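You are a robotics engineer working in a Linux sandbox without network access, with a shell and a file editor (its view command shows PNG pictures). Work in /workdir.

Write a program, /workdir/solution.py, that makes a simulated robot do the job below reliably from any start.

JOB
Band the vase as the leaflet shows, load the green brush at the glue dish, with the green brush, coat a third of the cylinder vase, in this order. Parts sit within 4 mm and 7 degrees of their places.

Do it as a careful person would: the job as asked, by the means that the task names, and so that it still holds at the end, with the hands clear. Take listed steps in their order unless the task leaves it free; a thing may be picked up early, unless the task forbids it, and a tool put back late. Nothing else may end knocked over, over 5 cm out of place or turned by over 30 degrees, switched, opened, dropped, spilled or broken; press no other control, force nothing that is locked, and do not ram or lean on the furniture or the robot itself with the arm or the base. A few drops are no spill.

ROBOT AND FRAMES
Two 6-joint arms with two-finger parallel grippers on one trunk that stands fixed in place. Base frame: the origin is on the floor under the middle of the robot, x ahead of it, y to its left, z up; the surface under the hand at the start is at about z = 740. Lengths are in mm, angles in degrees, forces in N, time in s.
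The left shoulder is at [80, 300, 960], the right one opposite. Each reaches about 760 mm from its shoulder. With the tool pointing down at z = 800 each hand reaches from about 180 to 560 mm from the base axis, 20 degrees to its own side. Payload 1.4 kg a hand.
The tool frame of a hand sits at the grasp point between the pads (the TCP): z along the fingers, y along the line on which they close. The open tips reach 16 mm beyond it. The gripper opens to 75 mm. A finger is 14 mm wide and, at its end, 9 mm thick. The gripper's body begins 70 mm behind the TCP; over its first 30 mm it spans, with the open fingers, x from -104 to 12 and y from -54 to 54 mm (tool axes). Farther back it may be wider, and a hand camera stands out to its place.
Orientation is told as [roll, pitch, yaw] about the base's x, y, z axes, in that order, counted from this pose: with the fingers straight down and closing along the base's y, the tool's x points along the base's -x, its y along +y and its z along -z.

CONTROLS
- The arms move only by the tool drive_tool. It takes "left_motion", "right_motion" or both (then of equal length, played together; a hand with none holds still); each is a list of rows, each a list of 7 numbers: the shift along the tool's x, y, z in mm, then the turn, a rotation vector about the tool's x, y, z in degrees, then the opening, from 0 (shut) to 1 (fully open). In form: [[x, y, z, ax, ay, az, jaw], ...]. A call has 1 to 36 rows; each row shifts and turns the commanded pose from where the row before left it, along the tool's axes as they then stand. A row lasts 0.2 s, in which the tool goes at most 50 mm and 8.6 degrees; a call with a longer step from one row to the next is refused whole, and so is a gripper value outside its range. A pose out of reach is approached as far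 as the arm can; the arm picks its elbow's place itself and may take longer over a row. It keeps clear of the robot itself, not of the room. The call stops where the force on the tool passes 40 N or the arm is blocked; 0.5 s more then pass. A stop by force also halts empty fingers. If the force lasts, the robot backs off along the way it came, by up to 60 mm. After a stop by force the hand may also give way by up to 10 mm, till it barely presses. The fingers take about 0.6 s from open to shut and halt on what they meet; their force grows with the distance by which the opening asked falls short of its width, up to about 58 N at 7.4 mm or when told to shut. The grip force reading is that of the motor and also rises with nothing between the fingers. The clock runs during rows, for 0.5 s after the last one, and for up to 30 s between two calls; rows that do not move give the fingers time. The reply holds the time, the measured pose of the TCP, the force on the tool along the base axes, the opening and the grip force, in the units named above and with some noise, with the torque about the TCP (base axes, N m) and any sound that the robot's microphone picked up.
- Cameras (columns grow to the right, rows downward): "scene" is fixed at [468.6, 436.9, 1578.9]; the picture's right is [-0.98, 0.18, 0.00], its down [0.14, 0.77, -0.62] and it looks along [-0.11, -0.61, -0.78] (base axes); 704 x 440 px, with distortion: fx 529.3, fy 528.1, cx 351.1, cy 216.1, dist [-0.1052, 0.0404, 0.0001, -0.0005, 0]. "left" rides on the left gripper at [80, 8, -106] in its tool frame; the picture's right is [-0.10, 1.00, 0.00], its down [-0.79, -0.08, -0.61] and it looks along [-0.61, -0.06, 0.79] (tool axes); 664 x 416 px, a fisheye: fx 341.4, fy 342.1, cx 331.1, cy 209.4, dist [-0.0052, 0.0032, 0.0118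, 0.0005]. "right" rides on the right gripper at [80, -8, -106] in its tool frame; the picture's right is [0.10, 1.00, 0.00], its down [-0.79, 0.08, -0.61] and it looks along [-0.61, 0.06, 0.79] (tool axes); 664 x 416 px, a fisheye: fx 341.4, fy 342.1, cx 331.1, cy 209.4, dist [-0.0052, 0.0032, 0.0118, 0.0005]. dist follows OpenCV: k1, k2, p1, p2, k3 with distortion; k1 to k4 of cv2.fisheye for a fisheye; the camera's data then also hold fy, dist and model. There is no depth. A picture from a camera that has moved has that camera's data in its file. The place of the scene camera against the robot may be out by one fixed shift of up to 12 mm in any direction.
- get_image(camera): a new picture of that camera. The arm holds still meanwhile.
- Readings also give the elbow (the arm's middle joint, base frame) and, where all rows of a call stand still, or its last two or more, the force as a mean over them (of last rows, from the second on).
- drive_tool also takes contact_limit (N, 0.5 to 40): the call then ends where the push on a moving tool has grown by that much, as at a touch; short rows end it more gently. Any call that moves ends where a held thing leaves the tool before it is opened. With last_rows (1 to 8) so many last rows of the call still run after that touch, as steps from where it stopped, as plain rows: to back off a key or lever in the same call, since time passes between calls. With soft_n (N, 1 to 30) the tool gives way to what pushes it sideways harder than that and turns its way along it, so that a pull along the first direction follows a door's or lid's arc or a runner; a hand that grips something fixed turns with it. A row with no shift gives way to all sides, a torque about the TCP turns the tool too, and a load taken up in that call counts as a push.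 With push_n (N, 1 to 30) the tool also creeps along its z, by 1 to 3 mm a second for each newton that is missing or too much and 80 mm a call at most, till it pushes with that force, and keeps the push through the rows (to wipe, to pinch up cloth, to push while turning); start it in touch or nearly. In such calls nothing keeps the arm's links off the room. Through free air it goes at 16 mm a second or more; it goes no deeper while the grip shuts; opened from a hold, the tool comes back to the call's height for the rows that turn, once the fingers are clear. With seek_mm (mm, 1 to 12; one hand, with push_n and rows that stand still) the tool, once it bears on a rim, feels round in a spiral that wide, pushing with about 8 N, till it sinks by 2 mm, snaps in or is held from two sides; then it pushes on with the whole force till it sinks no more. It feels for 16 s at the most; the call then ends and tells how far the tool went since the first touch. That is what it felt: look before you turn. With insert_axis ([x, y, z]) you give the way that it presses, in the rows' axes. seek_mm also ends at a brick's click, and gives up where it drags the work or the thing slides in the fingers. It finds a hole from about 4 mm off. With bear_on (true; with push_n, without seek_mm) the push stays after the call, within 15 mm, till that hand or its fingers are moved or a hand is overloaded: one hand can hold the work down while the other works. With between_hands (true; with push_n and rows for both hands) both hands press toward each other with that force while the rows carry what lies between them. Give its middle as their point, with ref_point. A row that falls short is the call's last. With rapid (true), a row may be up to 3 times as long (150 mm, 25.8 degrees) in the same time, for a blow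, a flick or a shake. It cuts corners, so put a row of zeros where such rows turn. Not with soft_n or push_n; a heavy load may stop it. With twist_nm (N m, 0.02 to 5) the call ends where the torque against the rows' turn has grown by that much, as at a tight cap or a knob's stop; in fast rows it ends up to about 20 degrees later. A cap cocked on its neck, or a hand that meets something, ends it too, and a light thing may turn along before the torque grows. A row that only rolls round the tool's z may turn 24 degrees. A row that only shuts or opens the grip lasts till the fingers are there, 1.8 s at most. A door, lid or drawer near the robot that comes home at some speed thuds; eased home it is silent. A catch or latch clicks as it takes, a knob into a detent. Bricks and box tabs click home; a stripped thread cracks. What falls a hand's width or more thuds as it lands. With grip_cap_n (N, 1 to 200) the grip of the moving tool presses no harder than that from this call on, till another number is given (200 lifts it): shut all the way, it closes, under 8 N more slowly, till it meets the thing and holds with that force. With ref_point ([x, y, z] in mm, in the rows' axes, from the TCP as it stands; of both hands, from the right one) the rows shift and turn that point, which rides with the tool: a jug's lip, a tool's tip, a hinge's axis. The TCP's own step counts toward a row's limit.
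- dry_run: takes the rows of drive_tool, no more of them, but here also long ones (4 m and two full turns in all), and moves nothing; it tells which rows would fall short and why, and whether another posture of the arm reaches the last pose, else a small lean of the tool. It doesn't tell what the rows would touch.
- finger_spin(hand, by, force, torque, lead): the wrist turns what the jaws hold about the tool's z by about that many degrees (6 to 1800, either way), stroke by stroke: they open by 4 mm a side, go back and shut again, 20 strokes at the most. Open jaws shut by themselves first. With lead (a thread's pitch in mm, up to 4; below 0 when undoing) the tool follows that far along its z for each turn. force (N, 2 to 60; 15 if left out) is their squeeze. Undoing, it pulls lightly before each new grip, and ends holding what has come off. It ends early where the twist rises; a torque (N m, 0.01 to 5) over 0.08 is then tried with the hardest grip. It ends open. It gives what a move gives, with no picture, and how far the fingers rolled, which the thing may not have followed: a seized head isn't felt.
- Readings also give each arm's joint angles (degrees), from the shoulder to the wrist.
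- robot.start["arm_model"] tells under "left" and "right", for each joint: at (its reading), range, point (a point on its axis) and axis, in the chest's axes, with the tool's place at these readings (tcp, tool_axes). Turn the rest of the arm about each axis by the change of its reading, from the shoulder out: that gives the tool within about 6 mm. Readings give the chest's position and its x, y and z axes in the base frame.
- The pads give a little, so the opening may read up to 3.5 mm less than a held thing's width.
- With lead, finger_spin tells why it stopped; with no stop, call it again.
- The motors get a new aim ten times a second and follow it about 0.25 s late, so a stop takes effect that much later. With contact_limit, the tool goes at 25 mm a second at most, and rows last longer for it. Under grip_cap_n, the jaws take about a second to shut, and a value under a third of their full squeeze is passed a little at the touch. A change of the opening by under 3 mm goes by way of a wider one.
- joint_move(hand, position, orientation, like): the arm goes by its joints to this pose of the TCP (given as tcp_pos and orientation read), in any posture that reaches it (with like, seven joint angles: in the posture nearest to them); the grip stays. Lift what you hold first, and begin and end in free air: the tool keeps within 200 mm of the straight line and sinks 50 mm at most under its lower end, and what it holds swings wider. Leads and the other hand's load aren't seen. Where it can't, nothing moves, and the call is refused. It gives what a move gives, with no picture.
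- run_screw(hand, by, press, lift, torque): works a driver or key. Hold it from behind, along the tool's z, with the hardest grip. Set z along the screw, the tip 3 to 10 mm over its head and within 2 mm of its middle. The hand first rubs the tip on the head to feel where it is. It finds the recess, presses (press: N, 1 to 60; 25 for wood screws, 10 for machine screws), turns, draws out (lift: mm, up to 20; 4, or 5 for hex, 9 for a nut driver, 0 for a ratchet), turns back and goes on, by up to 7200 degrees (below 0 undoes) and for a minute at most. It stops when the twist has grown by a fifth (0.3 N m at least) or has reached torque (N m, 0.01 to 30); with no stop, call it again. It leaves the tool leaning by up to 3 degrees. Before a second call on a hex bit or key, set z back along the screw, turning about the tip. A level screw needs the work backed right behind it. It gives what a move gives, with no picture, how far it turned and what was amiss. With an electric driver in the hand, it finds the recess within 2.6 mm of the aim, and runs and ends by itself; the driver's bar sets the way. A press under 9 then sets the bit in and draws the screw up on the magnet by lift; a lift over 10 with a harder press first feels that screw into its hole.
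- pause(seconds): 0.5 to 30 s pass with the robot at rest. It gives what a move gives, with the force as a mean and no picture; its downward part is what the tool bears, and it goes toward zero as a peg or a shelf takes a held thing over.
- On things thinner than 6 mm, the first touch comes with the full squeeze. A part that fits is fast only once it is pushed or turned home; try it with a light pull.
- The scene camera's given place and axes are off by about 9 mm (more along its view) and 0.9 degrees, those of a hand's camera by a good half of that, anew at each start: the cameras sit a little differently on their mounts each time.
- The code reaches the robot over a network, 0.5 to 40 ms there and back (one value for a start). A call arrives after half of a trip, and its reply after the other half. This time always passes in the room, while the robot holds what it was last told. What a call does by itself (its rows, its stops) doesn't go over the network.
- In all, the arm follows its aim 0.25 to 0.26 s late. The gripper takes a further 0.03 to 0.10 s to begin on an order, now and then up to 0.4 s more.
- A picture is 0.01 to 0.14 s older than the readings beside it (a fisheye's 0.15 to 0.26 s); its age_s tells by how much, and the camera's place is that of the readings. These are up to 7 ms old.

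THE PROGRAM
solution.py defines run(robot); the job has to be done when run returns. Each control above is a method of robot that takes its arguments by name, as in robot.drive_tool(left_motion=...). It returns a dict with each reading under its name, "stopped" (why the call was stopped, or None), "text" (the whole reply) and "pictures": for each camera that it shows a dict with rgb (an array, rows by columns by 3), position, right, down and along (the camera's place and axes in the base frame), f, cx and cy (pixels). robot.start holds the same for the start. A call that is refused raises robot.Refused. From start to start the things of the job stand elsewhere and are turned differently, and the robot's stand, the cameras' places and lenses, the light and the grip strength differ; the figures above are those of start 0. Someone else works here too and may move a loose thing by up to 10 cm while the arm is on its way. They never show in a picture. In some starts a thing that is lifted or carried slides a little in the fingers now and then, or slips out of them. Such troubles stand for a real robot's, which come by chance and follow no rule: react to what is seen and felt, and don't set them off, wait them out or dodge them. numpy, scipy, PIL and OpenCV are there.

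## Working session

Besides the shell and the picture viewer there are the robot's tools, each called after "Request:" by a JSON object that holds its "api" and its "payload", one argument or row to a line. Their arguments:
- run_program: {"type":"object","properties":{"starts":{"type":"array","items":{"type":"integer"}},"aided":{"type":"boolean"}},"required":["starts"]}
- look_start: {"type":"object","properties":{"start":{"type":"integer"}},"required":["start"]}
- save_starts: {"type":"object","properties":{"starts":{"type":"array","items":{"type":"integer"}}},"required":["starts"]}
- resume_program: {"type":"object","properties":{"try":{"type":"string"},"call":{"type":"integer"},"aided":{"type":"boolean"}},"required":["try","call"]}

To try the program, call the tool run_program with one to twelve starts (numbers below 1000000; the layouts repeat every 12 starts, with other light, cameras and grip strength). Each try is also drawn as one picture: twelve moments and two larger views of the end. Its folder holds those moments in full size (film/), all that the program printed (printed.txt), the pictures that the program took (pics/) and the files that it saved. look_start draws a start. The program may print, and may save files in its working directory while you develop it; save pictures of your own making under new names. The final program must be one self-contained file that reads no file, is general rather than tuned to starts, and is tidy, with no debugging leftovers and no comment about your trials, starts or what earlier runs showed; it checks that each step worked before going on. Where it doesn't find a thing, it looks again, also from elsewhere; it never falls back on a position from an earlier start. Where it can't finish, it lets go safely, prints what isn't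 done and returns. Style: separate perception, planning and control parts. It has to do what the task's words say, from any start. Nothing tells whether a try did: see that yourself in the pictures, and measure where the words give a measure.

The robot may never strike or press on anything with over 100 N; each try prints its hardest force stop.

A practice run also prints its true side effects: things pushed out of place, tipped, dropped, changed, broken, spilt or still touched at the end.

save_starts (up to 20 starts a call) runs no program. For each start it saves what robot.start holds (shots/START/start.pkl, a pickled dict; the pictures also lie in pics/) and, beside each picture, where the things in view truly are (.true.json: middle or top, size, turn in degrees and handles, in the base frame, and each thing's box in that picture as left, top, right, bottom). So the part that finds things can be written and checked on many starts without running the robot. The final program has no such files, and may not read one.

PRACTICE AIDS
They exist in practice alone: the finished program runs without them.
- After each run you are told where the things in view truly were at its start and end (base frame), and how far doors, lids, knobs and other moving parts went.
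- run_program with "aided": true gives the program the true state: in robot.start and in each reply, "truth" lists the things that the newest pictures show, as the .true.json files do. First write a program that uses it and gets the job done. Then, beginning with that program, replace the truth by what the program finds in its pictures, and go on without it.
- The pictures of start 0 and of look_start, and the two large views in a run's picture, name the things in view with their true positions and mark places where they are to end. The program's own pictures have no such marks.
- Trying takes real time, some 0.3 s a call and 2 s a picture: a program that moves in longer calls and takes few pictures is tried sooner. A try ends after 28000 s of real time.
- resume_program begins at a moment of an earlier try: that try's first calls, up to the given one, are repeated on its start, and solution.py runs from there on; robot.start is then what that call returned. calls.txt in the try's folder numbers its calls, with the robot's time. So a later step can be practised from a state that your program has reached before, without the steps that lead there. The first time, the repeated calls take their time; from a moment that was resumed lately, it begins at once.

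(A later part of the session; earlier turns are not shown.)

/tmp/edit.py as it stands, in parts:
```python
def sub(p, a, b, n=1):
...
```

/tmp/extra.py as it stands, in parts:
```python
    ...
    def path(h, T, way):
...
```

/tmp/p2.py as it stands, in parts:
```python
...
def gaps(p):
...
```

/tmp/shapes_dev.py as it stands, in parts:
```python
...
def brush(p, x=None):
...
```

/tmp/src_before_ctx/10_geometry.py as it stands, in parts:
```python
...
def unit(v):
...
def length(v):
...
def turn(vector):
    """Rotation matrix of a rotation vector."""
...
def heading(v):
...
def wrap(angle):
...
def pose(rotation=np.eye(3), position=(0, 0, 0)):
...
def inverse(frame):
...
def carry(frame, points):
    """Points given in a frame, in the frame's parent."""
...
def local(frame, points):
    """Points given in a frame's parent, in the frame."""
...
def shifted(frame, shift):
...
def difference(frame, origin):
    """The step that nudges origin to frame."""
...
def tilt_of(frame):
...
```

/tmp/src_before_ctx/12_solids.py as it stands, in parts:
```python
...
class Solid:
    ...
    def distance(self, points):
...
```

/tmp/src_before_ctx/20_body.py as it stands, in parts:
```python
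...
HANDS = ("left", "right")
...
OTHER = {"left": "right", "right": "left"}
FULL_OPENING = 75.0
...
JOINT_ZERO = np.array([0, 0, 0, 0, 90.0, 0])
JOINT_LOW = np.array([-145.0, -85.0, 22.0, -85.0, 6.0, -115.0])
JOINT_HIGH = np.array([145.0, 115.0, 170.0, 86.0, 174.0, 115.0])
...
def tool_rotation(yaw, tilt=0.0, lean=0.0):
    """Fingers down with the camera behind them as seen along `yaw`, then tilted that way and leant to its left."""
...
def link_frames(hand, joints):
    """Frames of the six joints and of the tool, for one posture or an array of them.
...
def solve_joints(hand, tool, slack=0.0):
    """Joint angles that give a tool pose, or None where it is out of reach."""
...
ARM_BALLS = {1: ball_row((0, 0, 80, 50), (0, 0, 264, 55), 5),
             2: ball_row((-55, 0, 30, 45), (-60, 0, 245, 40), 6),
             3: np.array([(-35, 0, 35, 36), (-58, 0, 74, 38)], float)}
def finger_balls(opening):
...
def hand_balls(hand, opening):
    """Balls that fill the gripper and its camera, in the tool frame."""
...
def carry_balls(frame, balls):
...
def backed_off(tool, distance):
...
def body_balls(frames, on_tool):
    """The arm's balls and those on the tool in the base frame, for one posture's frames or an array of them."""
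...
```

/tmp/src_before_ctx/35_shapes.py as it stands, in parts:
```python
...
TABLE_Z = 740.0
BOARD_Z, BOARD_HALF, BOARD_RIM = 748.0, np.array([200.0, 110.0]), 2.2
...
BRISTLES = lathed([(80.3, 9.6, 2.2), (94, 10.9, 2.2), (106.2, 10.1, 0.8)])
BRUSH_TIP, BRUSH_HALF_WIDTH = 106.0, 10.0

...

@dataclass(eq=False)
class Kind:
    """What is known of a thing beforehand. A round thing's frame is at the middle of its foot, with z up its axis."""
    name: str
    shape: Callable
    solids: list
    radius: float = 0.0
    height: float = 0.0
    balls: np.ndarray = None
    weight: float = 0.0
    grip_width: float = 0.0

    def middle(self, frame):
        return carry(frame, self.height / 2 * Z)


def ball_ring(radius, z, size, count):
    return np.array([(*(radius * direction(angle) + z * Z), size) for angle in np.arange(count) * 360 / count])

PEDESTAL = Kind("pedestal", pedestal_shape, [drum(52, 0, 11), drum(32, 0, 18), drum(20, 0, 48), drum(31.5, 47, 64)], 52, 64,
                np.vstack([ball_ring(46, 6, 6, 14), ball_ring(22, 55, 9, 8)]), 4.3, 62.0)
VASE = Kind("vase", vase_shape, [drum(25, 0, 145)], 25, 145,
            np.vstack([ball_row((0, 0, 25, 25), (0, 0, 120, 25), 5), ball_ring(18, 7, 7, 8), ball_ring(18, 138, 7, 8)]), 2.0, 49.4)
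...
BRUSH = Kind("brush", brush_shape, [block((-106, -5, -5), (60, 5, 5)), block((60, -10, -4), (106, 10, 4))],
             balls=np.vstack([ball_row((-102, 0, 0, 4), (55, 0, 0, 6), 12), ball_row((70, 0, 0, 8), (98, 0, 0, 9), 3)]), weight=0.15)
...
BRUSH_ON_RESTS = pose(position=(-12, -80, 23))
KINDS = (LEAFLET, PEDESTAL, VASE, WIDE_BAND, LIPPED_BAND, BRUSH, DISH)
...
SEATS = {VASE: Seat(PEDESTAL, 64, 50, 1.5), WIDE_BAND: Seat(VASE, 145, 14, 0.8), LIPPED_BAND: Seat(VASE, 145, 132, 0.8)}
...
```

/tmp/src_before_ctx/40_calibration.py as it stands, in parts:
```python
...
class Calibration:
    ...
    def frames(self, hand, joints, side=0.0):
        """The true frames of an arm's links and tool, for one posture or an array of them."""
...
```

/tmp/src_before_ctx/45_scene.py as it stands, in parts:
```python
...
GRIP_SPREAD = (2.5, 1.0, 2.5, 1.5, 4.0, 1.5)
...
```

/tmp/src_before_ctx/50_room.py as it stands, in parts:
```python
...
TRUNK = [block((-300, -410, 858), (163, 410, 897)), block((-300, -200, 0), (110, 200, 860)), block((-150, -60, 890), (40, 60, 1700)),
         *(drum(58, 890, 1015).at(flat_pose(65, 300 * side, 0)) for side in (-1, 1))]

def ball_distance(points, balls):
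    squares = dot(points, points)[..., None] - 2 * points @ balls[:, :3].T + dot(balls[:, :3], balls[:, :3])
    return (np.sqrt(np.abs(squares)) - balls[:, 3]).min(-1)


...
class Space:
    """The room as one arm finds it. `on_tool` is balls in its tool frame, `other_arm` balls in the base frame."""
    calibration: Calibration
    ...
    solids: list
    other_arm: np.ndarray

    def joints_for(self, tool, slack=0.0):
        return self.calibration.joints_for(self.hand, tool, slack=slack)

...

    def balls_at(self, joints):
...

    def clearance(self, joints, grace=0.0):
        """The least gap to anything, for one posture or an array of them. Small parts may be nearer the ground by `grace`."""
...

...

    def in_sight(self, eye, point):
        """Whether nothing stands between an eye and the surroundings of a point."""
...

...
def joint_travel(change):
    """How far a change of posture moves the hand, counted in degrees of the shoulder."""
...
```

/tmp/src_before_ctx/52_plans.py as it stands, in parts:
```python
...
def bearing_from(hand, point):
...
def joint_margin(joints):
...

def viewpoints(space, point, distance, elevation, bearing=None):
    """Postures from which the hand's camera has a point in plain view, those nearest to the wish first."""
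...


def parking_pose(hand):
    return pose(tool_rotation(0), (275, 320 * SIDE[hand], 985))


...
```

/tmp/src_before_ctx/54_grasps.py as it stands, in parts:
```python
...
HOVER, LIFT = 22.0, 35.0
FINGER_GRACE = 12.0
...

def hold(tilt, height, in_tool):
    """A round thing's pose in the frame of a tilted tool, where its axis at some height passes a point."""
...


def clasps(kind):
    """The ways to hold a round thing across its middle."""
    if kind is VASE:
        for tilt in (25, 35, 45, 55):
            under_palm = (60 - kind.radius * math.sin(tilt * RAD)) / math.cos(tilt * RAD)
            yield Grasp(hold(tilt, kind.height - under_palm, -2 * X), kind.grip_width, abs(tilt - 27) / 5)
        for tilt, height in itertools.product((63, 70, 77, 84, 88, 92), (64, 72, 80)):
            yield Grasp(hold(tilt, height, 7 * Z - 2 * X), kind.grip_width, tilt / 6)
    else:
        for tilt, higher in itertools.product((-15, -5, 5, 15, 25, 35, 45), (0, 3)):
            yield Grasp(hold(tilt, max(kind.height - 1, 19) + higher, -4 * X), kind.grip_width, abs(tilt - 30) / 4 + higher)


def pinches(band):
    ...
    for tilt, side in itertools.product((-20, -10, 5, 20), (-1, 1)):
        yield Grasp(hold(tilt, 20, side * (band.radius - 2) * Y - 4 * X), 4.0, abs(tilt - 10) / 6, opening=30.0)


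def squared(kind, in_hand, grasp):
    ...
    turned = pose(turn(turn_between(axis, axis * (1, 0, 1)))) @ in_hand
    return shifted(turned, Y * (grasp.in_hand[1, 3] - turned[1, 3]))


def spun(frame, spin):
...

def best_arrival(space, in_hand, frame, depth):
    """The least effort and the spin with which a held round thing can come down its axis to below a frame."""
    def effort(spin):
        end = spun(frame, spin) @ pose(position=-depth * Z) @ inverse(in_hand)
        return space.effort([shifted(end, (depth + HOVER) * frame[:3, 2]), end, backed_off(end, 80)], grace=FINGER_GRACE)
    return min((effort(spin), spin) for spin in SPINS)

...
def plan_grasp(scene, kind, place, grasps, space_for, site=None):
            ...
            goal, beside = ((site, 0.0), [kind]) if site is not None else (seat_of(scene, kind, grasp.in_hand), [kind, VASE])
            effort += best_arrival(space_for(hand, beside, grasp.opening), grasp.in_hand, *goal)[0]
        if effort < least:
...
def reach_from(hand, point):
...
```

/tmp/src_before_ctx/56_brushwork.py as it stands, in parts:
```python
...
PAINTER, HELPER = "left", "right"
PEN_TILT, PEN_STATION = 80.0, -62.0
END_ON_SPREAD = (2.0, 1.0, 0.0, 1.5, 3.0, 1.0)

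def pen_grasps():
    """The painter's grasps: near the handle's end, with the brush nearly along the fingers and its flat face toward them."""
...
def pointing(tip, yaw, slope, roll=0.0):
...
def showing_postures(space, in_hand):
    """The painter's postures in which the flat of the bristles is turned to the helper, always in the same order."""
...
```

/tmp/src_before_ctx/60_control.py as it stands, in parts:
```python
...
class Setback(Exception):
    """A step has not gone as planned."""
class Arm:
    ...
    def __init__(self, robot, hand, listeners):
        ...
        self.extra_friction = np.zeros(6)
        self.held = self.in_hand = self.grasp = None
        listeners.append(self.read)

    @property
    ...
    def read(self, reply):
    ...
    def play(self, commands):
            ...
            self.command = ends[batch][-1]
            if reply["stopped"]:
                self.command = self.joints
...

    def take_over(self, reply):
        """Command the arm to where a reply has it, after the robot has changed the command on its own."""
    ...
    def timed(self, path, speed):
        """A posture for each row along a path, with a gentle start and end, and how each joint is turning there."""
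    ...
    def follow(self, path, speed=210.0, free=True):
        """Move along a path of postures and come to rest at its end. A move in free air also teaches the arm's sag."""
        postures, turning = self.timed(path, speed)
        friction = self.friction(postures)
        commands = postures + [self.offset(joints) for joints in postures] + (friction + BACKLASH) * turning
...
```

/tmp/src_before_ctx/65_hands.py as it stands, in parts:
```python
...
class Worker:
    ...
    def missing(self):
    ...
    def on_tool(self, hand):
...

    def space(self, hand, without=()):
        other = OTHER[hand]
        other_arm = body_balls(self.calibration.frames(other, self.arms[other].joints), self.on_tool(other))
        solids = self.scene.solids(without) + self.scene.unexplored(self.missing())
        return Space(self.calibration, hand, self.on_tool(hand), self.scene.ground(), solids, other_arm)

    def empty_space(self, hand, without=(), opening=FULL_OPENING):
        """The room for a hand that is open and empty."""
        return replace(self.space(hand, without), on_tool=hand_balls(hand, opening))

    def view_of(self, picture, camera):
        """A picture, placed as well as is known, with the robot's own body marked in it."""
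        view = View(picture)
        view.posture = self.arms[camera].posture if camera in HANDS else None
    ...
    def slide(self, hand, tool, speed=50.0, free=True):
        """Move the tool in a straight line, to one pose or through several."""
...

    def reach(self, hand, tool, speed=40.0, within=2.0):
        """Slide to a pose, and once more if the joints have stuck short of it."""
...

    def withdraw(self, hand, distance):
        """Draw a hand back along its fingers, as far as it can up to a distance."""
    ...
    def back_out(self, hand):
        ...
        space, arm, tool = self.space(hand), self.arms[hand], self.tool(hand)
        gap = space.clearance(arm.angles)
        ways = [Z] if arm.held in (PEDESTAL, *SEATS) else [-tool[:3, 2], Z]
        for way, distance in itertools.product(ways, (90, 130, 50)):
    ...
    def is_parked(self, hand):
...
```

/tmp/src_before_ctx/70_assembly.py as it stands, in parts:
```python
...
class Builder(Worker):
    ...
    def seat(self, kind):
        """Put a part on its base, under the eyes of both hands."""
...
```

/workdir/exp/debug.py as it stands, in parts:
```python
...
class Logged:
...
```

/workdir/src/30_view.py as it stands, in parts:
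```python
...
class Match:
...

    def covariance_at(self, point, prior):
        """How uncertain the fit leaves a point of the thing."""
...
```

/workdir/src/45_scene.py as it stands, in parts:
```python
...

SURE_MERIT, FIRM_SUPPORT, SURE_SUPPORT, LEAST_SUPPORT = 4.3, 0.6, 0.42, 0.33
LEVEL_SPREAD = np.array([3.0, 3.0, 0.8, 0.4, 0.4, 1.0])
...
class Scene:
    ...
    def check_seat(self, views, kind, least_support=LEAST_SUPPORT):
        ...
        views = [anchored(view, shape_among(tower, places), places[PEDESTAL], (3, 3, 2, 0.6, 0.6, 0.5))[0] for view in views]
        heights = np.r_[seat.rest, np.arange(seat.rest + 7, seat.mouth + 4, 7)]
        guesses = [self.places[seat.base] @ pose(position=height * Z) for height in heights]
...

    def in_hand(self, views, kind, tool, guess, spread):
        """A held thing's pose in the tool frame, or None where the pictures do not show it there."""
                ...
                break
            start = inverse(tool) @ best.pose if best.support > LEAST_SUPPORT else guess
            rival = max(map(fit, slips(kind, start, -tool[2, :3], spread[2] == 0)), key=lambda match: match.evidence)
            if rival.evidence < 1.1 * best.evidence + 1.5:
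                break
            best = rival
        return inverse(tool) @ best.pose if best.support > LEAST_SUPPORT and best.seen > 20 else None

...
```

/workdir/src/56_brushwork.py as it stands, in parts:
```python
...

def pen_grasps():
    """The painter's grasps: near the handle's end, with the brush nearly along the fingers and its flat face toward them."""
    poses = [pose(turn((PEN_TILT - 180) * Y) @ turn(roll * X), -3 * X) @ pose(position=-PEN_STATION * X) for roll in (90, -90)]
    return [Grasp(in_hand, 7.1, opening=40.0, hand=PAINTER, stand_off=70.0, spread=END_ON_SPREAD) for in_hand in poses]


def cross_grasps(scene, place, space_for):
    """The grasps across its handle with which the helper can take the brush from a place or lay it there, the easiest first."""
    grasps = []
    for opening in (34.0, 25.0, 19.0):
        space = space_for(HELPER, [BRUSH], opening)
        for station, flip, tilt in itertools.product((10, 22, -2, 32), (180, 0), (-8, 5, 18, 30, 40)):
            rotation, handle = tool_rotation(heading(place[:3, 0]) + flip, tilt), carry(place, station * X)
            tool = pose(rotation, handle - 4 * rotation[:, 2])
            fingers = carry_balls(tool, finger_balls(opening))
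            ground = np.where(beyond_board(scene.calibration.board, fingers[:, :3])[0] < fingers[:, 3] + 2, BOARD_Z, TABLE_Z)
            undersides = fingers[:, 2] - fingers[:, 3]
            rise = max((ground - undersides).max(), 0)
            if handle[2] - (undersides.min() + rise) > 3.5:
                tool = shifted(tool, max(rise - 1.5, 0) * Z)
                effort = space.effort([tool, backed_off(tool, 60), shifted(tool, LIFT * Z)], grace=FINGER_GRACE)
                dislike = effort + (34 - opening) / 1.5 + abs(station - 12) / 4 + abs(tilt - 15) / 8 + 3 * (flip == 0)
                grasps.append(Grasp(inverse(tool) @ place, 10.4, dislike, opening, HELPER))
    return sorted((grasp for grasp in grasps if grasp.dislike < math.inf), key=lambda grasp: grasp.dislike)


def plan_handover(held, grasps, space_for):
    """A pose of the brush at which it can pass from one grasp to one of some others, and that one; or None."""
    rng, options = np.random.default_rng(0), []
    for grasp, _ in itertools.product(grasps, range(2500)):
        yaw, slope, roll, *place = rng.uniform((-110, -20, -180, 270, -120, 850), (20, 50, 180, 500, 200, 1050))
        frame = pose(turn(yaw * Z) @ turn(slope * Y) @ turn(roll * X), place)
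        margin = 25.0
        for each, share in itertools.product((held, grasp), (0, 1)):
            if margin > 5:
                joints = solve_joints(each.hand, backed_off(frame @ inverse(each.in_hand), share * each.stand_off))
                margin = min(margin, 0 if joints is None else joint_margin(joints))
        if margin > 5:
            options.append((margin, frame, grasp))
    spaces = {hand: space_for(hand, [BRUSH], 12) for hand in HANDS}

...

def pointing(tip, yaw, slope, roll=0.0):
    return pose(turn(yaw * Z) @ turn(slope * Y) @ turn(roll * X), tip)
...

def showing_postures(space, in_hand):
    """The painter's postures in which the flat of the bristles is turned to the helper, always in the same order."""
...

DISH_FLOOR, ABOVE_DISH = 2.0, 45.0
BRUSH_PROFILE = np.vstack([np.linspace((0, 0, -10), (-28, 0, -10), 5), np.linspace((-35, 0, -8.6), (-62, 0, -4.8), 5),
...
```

```bash
cd /workdir; cat > /tmp/e3.py <<'EOF'
exec(open('/workdir/tools/edit.py').read())
s = open('/workdir/src/45_scene.py').read()
a = s.index('        heights = np.r_[seat.rest'); b = s.index('    def in_hand(')
s = s[:a] + '''        best = align_thing(views, kind, places, (1, 1, 1, 1, 1, 0))
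        higher = [seated @ pose(position=height * Z) for height in np.arange(7, seat.mouth - seat.rest + 4, 7)]
        rival = max((align_thing(views, kind, {**places, kind: guess}, (1.5, 1.5, 2, 2, 2, 0)) for guess in higher), key=lambda match: match.evidence)
        best = rival if rival.outdoes(best) else best
        self.lose(kind, seated)
        if best.support > least_support and best.seen > 15:
            off_seat = inverse(seated) @ best.pose
            if max(off_seat[2, 3], length(off_seat[:2, 3])) < 2.5 + 1.5 * seat.slack and tilt_of(off_seat) < 5:
                self.seated.add(kind)
            self.places[kind] = seated if kind in self.seated else best.pose
        return kind in self.seated

''' + s[b:]
s = s.replace("if rival.evidence < 1.1 * best.evidence + 1.5:", "if not rival.outdoes(best):")
s = s.replace("if best.support > LEAST_SUPPORT and best.seen > 20 else None", "if best.support > CLOSE_SUPPORT and best.seen > 20 else None")
s = s.replace("start = inverse(tool) @ best.pose if best.support > LEAST_SUPPORT else guess", "start = inverse(tool) @ best.pose if best.support > CLOSE_SUPPORT else guess")
s = s.replace("SURE_MERIT, FIRM_SUPPORT, SURE_SUPPORT, LEAST_SUPPORT = 4.3, 0.6, 0.42, 0.33", "SURE_MERIT = 4.3\nFIRM_SUPPORT, SURE_SUPPORT, LEAST_SUPPORT, CLOSE_SUPPORT = 0.6, 0.42, 0.33, 0.27")
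open('/workdir/src/45_scene.py', 'w').write(s)
sub('30_view.py', '''    def covariance_at(self, point, prior):''', '''    def outdoes(self, other):
        return self.evidence > 1.1 * max(other.evidence, 0) + 1.5

    def covariance_at(self, point, prior):''')
sub('56_brushwork.py', 'END_ON_SPREAD = (2.0, 1.0, 0.0, 1.5, 3.0, 1.0)', 'END_ON_SPREAD = (1.5, 1.0, 0.0, 1.5, 3.0, 2.0)')
EOF
python /tmp/e3.py; cat > tools/t_seat.py <<'EOF'
import sys, re; args = sys.argv[1:]; sys.argv = ['x']; __name__ = 'm'; exec(open('/workdir/tools/show.py').read())
_at = align_thing; LAST = []
def align_thing(*a, **k):
    m = _at(*a, **k); LAST.append(m); return m
for run in args:
    folder = glob.glob(f'/workdir/runs/{run}*')[0]; log = open(folder + '/log.txt').read()
    for m in re.finditer(r'check_seat \(([V\d ]+)\) ([a-z ]+?) (?:[\d.]+ )?= (\w+)', log):
        vs = views_of(run, [int(x[1:]) for x in m[1].split()]); kind = next(k for k in KINDS if k.name == m[2]); v = vs[-1]
        sc = Scene(); sc.calibration = v.cal; sc.places = dict(v.places)
        if PEDESTAL not in sc.places or SEATS[kind].base not in sc.places: continue
        sc.seated = {k for k, s in SEATS.items() if k in sc.places and s.base in sc.places and k is not kind and length((sc.places[s.base] @ pose(position=s.rest * Z) - sc.places[k])[:3, 3]) < 0.1}
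        LAST.clear(); ok = sc.check_seat(vs, kind); t = pick_truth(v.truths, kind.name.split()[0]); r = max(LAST[1:], key=lambda m: m.evidence)
        print(run, m[1], kind.name, 'was', m[3], 'now', ok, 'true z', t['centre'][2], 'tilt', t['tilt'], f'seat s{LAST[0].support:.2f} e{LAST[0].evidence:.0f} dz{(LAST[0].pose - sc.traces[kind])[2,3]:.1f} rival s{r.support:.2f} e{r.evidence:.0f} dz{(r.pose - sc.traces[kind])[2,3]:.1f}')
EOF
python tools/t_seat.py 033_start6{0,1,3,4,5} > /tmp/s1.txt & python tools/t_seat.py 033_start6{6,7,8,9} 033_start70 > /tmp/s2.txt; wait; cat /tmp/s1.txt /tmp/s2.txt
```

```text
033_start60 V15 V16 vase was True now True true z 870.0 tilt 0 seat s0.69 e73 dz0.9 rival s0.58 e70 dz0.9
033_start61 V65 V66 vase was True now True true z 870.0 tilt 0 seat s0.56 e45 dz-1.6 rival s0.48 e43 dz1.4
033_start61 V76 V77 wide band was True now True true z 822.0 tilt 0 seat s0.45 e57 dz-0.0 rival s0.45 e58 dz0.0
033_start61 V93 V94 lipped band was True now True true z 938.0 tilt 0 seat s0.59 e91 dz0.6 rival s0.59 e92 dz0.6
033_start61 V158 wide band was False now True true z 822.0 tilt 0 seat s0.51 e35 dz-0.1 rival s0.49 e33 dz2.6
033_start63 V19 V20 vase was True now True true z 870.0 tilt 0 seat s0.68 e71 dz-0.6 rival s0.61 e69 dz-0.5
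033_start63 V38 V39 wide band was True now True true z 822.0 tilt 0 seat s0.50 e68 dz0.0 rival s0.50 e69 dz0.1
033_start63 V95 V96 lipped band was False now False true z 756.0 tilt 180 seat s0.25 e10 dz-3.0 rival s0.11 e-17 dz14.8
033_start64 V67 V68 vase was True now True true z 870.0 tilt 0 seat s0.54 e44 dz2.0 rival s0.50 e44 dz5.3
033_start64 V85 V86 wide band was True now True true z 822.0 tilt 0 seat s0.49 e49 dz-1.0 rival s0.46 e45 dz0.1
033_start64 V108 V109 lipped band was True now True true z 938.0 tilt 0 seat s0.59 e84 dz1.9 rival s0.58 e83 dz2.1
033_start65 V91 V92 vase was True now True true z 870.0 tilt 0 seat s0.53 e34 dz2.7 rival s0.49 e34 dz4.0
033_start66 V17 V18 vase was True now True true z 870.0 tilt 0 seat s0.67 e59 dz1.4 rival s0.61 e61 dz3.0
033_start66 V30 V31 wide band was True now True true z 822.0 tilt 0 seat s0.51 e73 dz0.2 rival s0.51 e73 dz0.3
033_start66 V41 V42 lipped band was True now True true z 938.0 tilt 0 seat s0.64 e101 dz1.0 rival s0.64 e101 dz1.0
033_start66 V133 wide band was False now True true z 822.0 tilt 0 seat s0.53 e37 dz-2.8 rival s0.53 e13 dz115.4
033_start67 V21 V22 vase was True now True true z 870.0 tilt 0 seat s0.64 e65 dz0.8 rival s0.58 e64 dz0.9
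033_start67 V34 V35 wide band was True now True true z 822.0 tilt 0 seat s0.52 e73 dz-1.4 rival s0.49 e67 dz0.4
033_start67 V47 V48 lipped band was True now True true z 938.0 tilt 0 seat s0.53 e74 dz0.9 rival s0.53 e74 dz0.9
033_start68 V20 V21 vase was True now True true z 870.0 tilt 0 seat s0.71 e75 dz2.7 rival s0.60 e73 dz2.8
033_start68 V35 V36 wide band was True now True true z 822.0 tilt 0 seat s0.51 e71 dz-1.3 rival s0.47 e63 dz-0.4
033_start68 V50 V51 lipped band was True now True true z 938.0 tilt 0 seat s0.64 e102 dz1.6 rival s0.64 e102 dz1.6
033_start68 V148 wide band was False now True true z 822.0 tilt 0 seat s0.40 e23 dz-0.1 rival s0.40 e23 dz0.3
033_start69 V15 V16 vase was True now True true z 870.0 tilt 0 seat s0.59 e58 dz1.6 rival s0.51 e56 dz1.6
033_start69 V42 V43 wide band was True now True true z 822.0 tilt 0 seat s0.52 e73 dz-1.6 rival s0.49 e67 dz-0.9
033_start69 V53 V54 lipped band was True now True true z 938.0 tilt 0 seat s0.68 e112 dz0.8 rival s0.68 e112 dz0.8
033_start70 V20 V21 vase was True now True true z 870.0 tilt 0 seat s0.62 e55 dz1.6 rival s0.56 e54 dz1.8
033_start70 V33 V34 wide band was True now True true z 822.0 tilt 0 seat s0.59 e73 dz-1.3 rival s0.57 e69 dz-0.2
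033_start70 V48 V49 lipped band was True now True true z 938.0 tilt 0 seat s0.58 e88 dz0.7 rival s0.58 e88 dz0.7
```

```bash
cd /workdir; cat > /tmp/e4.py <<'EOF'
exec(open('/workdir/tools/edit.py').read())
def between(p, a, b, new):
    p = '/workdir/src/' + p; s = open(p).read(); i = s.index(a); j = s.index(b, i) if b else len(s); open(p, 'w').write(s[:i] + new + s[j:])

# ---- room
sub('50_room.py', '''

def ball_distance''', '''SELF_MARGIN = 22.0


def ball_distance''')
sub('50_room.py', '''`other_arm` balls in the base frame."""''', '''`other_arm` balls in the base frame,
    and `shunned` the postures in which the arm has lately met with a setback."""''')
sub('50_room.py', '''    other_arm: np.ndarray
''', '''    other_arm: np.ndarray
    shunned: list
''')
between('50_room.py', '    def clearance(', '    def in_sight', '''    def gaps(self, joints, grace=0.0):
        """The least gaps to the room and to the robot, for one posture or an array of them. Small parts may be nearer the ground by `grace`."""
        balls = self.balls_at(joints)
        centres, radii = balls[..., :3], balls[..., 3]
        room = [solid.distance(centres) + grace * (radii < 9.5) for solid in self.ground] + [solid.distance(centres) for solid in self.solids]
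        robot, free = ball_distance(centres, self.other_arm), len(ARM_BALLS[1]) + len(ARM_BALLS[2])
        robot[..., free:] = np.min([robot[..., free:]] + [solid.distance(centres[..., free:, :]) for solid in TRUNK], axis=0)
        return (np.min(room, axis=0) - radii).min(-1), (robot - radii).min(-1)

    def clearance(self, joints):
        """The least gap to anything, less the margin that the robot keeps to itself."""
        room, robot = self.gaps(joints)
        return np.minimum(room, robot - SELF_MARGIN)

    def setbacks_near(self, postures):
        return sum(np.any(joint_travel(postures - joints) < 10) for joints in self.shunned)

    def effort(self, tools, least_gap=4.0, grace=0.0):
        """How awkward some poses of the tool are together: infinite where one is out of reach or too near something."""
        postures = []
        for tool in tools:
            postures.append(self.joints_for(tool))
            if postures[-1] is None:
                return math.inf
        postures = np.array(postures)
        room, robot = (gaps.min() for gaps in self.gaps(postures, grace))
        if room < least_gap or robot < 12:
            return math.inf
        margins = np.minimum(postures - JOINT_LOW, JOINT_HIGH - postures).min(0)
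        cramped = np.maximum((8, 8, 25, 10, 12, 8) - margins, 0).sum()
        twisted = np.abs(postures[:, 4:] - JOINT_ZERO[4:]).mean(0) @ (2, 1)
        return max(22 - room, 0) + 1.3 * max(2 * SELF_MARGIN - robot, 0) + 0.6 * cramped + 0.04 * twisted + 25 * self.setbacks_near(postures)

''')

# ---- viewpoints
between('52_plans.py', 'def viewpoints(', 'def parking_pose', '''def viewpoints(space, point, distance, elevation, bearing=None, leeway=math.inf):
    """Postures from which the hand's camera has a point in plain view, those nearest to the wish first and shunned ones last."""
    mount = space.calibration.mount[space.hand]
    aim = mount[:3, :3] @ turn(15 * X) @ Z
    ahead = bearing_from(space.hand, point)
    bearing = ahead if bearing is None else bearing
    options = itertools.product(ahead + np.arange(-100, 101, 12.5), range(-30, 70, 8), (1.0, 1.2, 1.45, 1.8))
    options = [(abs(wrap(yaw - bearing)) * 0.6 + abs(67 - tilt - elevation) + 60 * (farther - 1), yaw, tilt, farther) for yaw, tilt, farther in options]
    shunned = []
    for _, yaw, tilt, farther in sorted(option for option in options if option[0] < leeway):
        rotation = tool_rotation(yaw, tilt)
        eye = point - rotation @ aim * distance * farther
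        joints = space.joints_for(pose(rotation, eye - rotation @ mount[:3, 3]))
        if joints is not None and joint_margin(joints) > 3 and space.clearance(joints) > 25 and space.in_sight(eye, point):
            if space.setbacks_near(joints):
                shunned.append(joints)
            else:
                yield joints
    yield from shunned


''')

# ---- grasps
between('54_grasps.py', '@dataclass\nclass Grasp', 'def hold(', '''@dataclass
class Grasp:
    """How to take a thing: its pose in the tool frame, the range of the fingers' opening on it and their opening before,
    from how far back along them to come, and how the hand's camera may correct that pose."""
    in_hand: np.ndarray
    widths: tuple
    dislike: float = 0.0
    opening: float = FULL_OPENING
    hand: str = ""
    stand_off: float = 60.0
    spread: tuple = GRIP_SPREAD
    for_painting: bool = False

    def holds_at(self, opening):
        return self.widths[0] < opening < self.widths[1]


''')
sub('54_grasps.py', '''    if kind is VASE:
        for tilt in (25''', '''    widths = kind.grip_width - 3.5, kind.grip_width + 3.5
    if kind is VASE:
        for tilt in (25''')
sub('54_grasps.py', '-2 * X), kind.grip_width, ', '-2 * X), widths, ')
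sub('54_grasps.py', '- 2 * X), kind.grip_width, ', '- 2 * X), widths, ')
sub('54_grasps.py', '-4 * X), kind.grip_width, ', '-4 * X), widths, ')
sub('54_grasps.py', '- 4 * X), 4.0, abs', '- 4 * X), (0.6, 13.0), abs')
sub('54_grasps.py', "Y * (grasp.in_hand[1, 3] - turned[1, 3]))", "Y * ((0 if kind is BRUSH else grasp.in_hand[1, 3]) - turned[1, 3]))")
sub('54_grasps.py', 'def best_arrival(space, in_hand, frame, depth):', '''def hover_of(kind):
    """How high over its goal a thing is brought. The vase may have slid far down in the fingers by then."""
    return 2 * HOVER if kind is VASE else HOVER


def best_arrival(space, kind, in_hand, frame, depth):''')
sub('54_grasps.py', '(depth + HOVER)', '(depth + hover_of(kind))')
sub('54_grasps.py', 'grasp.opening), grasp.in_hand, *goal)', 'grasp.opening), kind, grasp.in_hand, *goal)')

# ---- brushwork
between('56_brushwork.py', 'def pen_grasps(', 'def pointing(', '''def pen_grasps():
    """The painter's grasps: near the handle's end, with the brush nearly along the fingers and its flat face toward them."""
    poses = [pose(turn((PEN_TILT - 180) * Y) @ turn(roll * X), -3 * X) @ pose(position=-PEN_STATION * X) for roll in (90, -90)]
    return [Grasp(in_hand, (3.5, 11.0), 0.0, 40.0, PAINTER, 70.0, END_ON_SPREAD, True) for in_hand in poses]


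def sunk_fingers(board, tool, opening, margin):
    """How far the fingertips are under the ground, which is the board's top within a margin around it, and how low they reach."""
    fingers = carry_balls(tool, finger_balls(opening))
    ground = np.where(beyond_board(board, fingers[:, :3])[0] < fingers[:, 3] + margin, BOARD_Z, TABLE_Z)
    undersides = fingers[:, 2] - fingers[:, 3]
    return max((ground - undersides).max(), 0), undersides.min()


CENTRED = [(34.0, 0, 5), (25.0, 0, 5), (19.0, 0, 5)]
OFF_CENTRE = [(25.0, side * aside, margin) for side in (-1, 1) for aside, margin in ((6, 5), (8.5, 4), (9.5, 1))]


def cross_grasps(scene, hand, place, space_for, ways=CENTRED + OFF_CENTRE, count=8):
    """The few easiest grasps across its handle with which a hand can take the brush from a place.

    Each way is an opening, how far aside of the handle it is centred, and the margin kept to the board's edge."""
    board, options, grasps = scene.calibration.board, [], []
    for (opening, aside, margin), station, flip, tilt in itertools.product(ways, (10, 22, -2, 32, -18), (180, 0), (-8, 5, 18, 30, 42, 54)):
        rotation, handle = tool_rotation(heading(place[:3, 0]) + flip, tilt), carry(place, station * X)
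        handle[2] = max(handle[2], on_ground(board, handle[None])[0, 2] + HANDLE_RADIUS)
        tool = pose(rotation, handle + rotation @ (0, aside, -4))
        rise, lowest = sunk_fingers(board, tool, opening, margin)
        if handle[2] - (lowest + rise) > 3.5:
            dislike = (34 - opening) / 1.5 + abs(aside) + 5 * (5 - margin) + abs(station - 12) / 4 + abs(tilt - 15) / 8 + 3 * (flip == 0)
            options.append(Grasp(inverse(shifted(tool, max(rise - 1.5, 0) * Z)) @ place, (6.0, 14.0), dislike, opening, hand))
    spaces = {opening: space_for(hand, [BRUSH], opening) for opening, _, _ in ways}
    for grasp in sorted(options, key=lambda grasp: grasp.dislike):
        if len(grasps) == count and grasp.dislike > grasps[-1].dislike:
            break
        tool = place @ inverse(grasp.in_hand)
        grasp.dislike += spaces[grasp.opening].effort([tool, backed_off(tool, 60), shifted(tool, LIFT * Z)], grace=FINGER_GRACE)
        if grasp.dislike < math.inf:
            grasps = sorted([*grasps, grasp], key=lambda grasp: grasp.dislike)[:count]
    return grasps


def brush_places(scene, home=None):
    """Places to lay the brush: at its home or beside that, on its rests, and on free parts of the board."""
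    board = scene.calibration.board

    def room_at(place):
        points = carry(place, BRUSH.balls[:, :3])
        level = np.ptp(on_ground(board, points)[:, 2]) == 0
        return level * min(solid.distance(points).min() for solid in scene.solids([BRUSH]))

    def lying_at(points, yaws):
        return list(lying(on_ground(board, points) + HANDLE_RADIUS * Z, yaws))

    places = []
    if home is not None:
        beside = home[:3, 3] + np.outer((15, -15, 30, -30), np.cross(Z, home[:3, 0]))
        places += [home] + [place for place in lying_at(beside, [heading(home[:3, 0])]) if room_at(place) > 15]
    places += [spun(board @ BRUSH_ON_RESTS, yaw) for yaw in (0, 180)]
    free = lying_at(carry(board, level_grid((-140, -70), (141, 71), 35.0, 0).reshape(-1, 3)), np.arange(0, 360, 30))
    free = [place for place in free if room_at(place) > 25 and reach_from(HELPER, place[:3, 3]) < 520]
    return places + sorted(free, key=lambda place: -min(room_at(place), 70) + length(place[:3, 3] - board[:3, 3]) / 10)[:24]


def unrolled(brush, up):
    """The brush's frame, turned about its length till its z is as near to a direction as can be."""
    along = brush[:3, 0]
    across = unit(np.cross(up, along))
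    return pose(np.c_[along, across, np.cross(along, across)], brush[:3, 3])


def plan_laying(space, in_hand, places):
    """The first place at which a hand can lay the brush from a grasp across its handle, and the tool's pose there; or None."""
    for place in places:
        tool = unrolled(place, Z) @ inverse(unrolled(in_hand, -Z))
        if space.effort([tool, backed_off(tool, 60), shifted(tool, LIFT * Z)], grace=FINGER_GRACE) < math.inf:
            return place, tool
    return None


def drop_risk(board, brush):
    """How bad it would be if the brush slipped out at a pose: it should fall no great way, and well inside the table's near edge."""
    _, inward, height = local(board, brush[:3, 3])
    return height / 15 + max(-30 - inward, 0) / 3


def plan_handover(held, grasps, space_for):
    """A pose of the brush at which it can pass from one grasp to one of some others, and that one; or None."""
    spaces = {hand: space_for(hand, [BRUSH], 12) for hand in HANDS}
    board, rng, options = spaces[PAINTER].calibration.board, np.random.default_rng(0), []
    for grasp, _ in itertools.product(grasps, range(6000 // len(grasps))):
        yaw, slope, roll, *place = rng.uniform((-110, -20, -180, -300, -130, 60), (20, 50, 180, 100, 80, 300))
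        frame = pose(turn(yaw * Z) @ turn(slope * Y) @ turn(roll * X), carry(board, place))
        margin = 20.0
        for each, share in itertools.product((held, grasp), (0, 1)):
            if margin > 5:
                joints = solve_joints(each.hand, backed_off(frame @ inverse(each.in_hand), share * each.stand_off))
                margin = min(margin, 0 if joints is None else joint_margin(joints))
        if margin > 5 and min(solid.distance(carry(frame, BRUSH.balls[:, :3])).min() for solid in spaces[PAINTER].solids + spaces[PAINTER].ground) > 40:
            options.append((drop_risk(board, frame) - margin, frame, grasp))

    def effort(frame, grasp):
        total = grasp.dislike + drop_risk(board, frame)
        for one, other in ((held, grasp), (grasp, held)):
            joints, tool = spaces[other.hand].joints_for(frame @ inverse(other.in_hand)), frame @ inverse(one.in_hand)
            if joints is None or total == math.inf:
                return math.inf
            space = replace(spaces[one.hand], on_tool=hand_balls(one.hand, one.opening), other_arm=spaces[other.hand].balls_at(joints))
            total += space.effort([tool, backed_off(tool, one.stand_off)], least_gap=18)
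        return total

    efforts = [(effort(*option[1:]), *option[1:]) for option in sorted(options, key=lambda option: option[0])[:300]]
    least, frame, grasp = min(efforts, key=lambda entry: entry[0], default=(math.inf, None, None))
    return (frame, grasp) if least < math.inf else None


def tip_frame(in_hand):
    """The frame of the brush's tip in the painter's tool frame: x along the brush, z up the bristles' width."""
    width = in_hand[:3, 1]
    return unrolled(in_hand @ pose(position=BRUSH_TIP * X), width * np.sign(-width[0]))


''')
between('56_brushwork.py', 'def showing_postures(', 'DISH_FLOOR', '''def plan_showing(painter, helper, in_hand):
    """A pose of the brush's tip, and the helper's posture from which its camera faces the flat of the bristles; or None."""
    board, options = painter.calibration.board, []
    for x, y, z, yaw, slope in itertools.product(range(-220, 61, 70), (-70, 0, 70), (110, 170, 230, 290), range(-84, -11, 18), (12, 26)):
        tip = pointing(carry(board, (x, y, z)), yaw, slope)
        options.append((drop_risk(board, tip @ pose(position=-BRUSH_TIP * X)) + painter.effort([tip @ inverse(tip_frame(in_hand))], 30), tip))
    for _, tip in sorted((option for option in options if option[0] < math.inf), key=lambda option: option[0]):
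        space = replace(helper, other_arm=painter.balls_at(painter.joints_for(tip @ inverse(tip_frame(in_hand)))))
        joints = next(viewpoints(space, carry(tip, -70 * X), 250, 18, heading(tip[:3, 1]), leeway=16), None)
        if joints is not None and not helper.setbacks_near(joints):
            return tip, joints
    return None


''')
sub('35_shapes.py', 'BRUSH_TIP, BRUSH_HALF_WIDTH = 106.0, 10.0', 'BRUSH_TIP, BRUSH_HALF_WIDTH, HANDLE_RADIUS = 106.0, 10.0, 5.4')

# ---- arm
sub('60_control.py', '''        self.held = self.in_hand = self.grasp = None
''', '''        self.held = self.in_hand = self.grasp = None
        self.goal, self.shunned = self.joints, []
''')
between('60_control.py', '            if reply["stopped"]:', '    def take_over', '''            if reply["stopped"] or "out of reach" in reply["text"]:
                self.take_over(reply)
                raise Setback(f"the {self.hand} arm stopped: {reply['stopped'] or 'it cannot go there'}")

''')
sub('60_control.py', '''        postures, turning = self.timed(path, speed)
''', '''        self.goal = path[-1]
        postures, turning = self.timed(path, speed)
''')

# ---- hands
between('65_hands.py', '    def space(', '    def view_of', '''    def space(self, hand, without=()):
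        other = OTHER[hand]
        other_arm = body_balls(self.calibration.frames(other, self.arms[other].joints), self.on_tool(other))
        solids = self.scene.solids(without) + self.scene.unexplored(self.missing())
        return Space(self.calibration, hand, self.on_tool(hand), self.scene.ground(), solids, other_arm, self.arms[hand].shunned)

    def empty_space(self, hand, without=(), opening=FULL_OPENING):
        """The room for a hand that is open and empty, once the other one is parked."""
        other = OTHER[hand]
        parked = body_balls(link_frames(other, solve_joints(other, parking_pose(other))), hand_balls(other, FULL_OPENING))
        return replace(self.space(hand, without), on_tool=hand_balls(hand, opening), other_arm=parked)

''')
between('65_hands.py', '    def reach(', '    def withdraw', '''    def reach(self, hand, tool):
        """Slide to a pose, and once more if the joints have stuck short of it."""
        for speed, free, good_enough in ((40, True, 2.0), (20, False, 7.0)):
            self.slide(hand, tool, speed, free)
            if length(difference(self.tool(hand), tool)[:3]) < good_enough:
                return
        raise Setback(f"something holds the {hand} hand back")

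''')
sub('65_hands.py', '''        gap = space.clearance(arm.angles)
''', '''        gap = space.gaps(arm.angles)[0] if self.is_parked(OTHER[hand]) else space.clearance(arm.angles)
''') if False else None
EOF
python /tmp/e4.py; grep -n "tip_frame" -A4 /tmp/src_before_ctx/56_brushwork.py | sed -n 1,6p; grep -n "grace\|\.width" src/*.py | grep -v "self.width" | cut -c1-170
```

```text
70:def tip_frame(in_hand):
71-    """The frame of the brush's tip in the painter's tool frame: x along the brush, z up the bristles' width."""
72-    along = in_hand[:3, 0]
73-    up = unit(np.cross(along, Y))
74-    return pose(np.c_[along, np.cross(up, along), up], carry(in_hand, BRUSH_TIP * X))
--
src/50_room.py:37:    def gaps(self, joints, grace=0.0):
src/50_room.py:38:        """The least gaps to the room and to the robot, for one posture or an array of them. Small parts may be nearer the ground by `grace`."""
src/50_room.py:41:        room = [solid.distance(centres) + grace * (radii < 9.5) for solid in self.ground] + [solid.distance(centres) for solid in self.solids]
src/50_room.py:54:    def effort(self, tools, least_gap=4.0, grace=0.0):
src/50_room.py:62:        room, robot = (gaps.min() for gaps in self.gaps(postures, grace))
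src/54_grasps.py:83:        return space.effort([shifted(end, (depth + hover_of(kind)) * frame[:3, 2]), end, backed_off(end, 80)], grace=FINGER_GRACE)
src/54_grasps.py:100:        options.append((space.effort([tool, backed_off(tool, stand_off), shifted(tool, LIFT * Z)], grace=FINGER_GRACE), spin, stand_off))
src/56_brushwork.py:47:        grasp.dislike += spaces[grasp.opening].effort([tool, backed_off(tool, 60), shifted(tool, LIFT * Z)], grace=FINGER_GRACE)
src/56_brushwork.py:86:        if space.effort([tool, backed_off(tool, 60), shifted(tool, LIFT * Z)], grace=FINGER_GRACE) < math.inf:
src/70_assembly.py:64:        if abs(arm.opening - grasp.width) > 3.5:
src/90_run.py:57:            if arm.held is not None and abs(arm.opening - arm.grasp.width) > 4.5:
```

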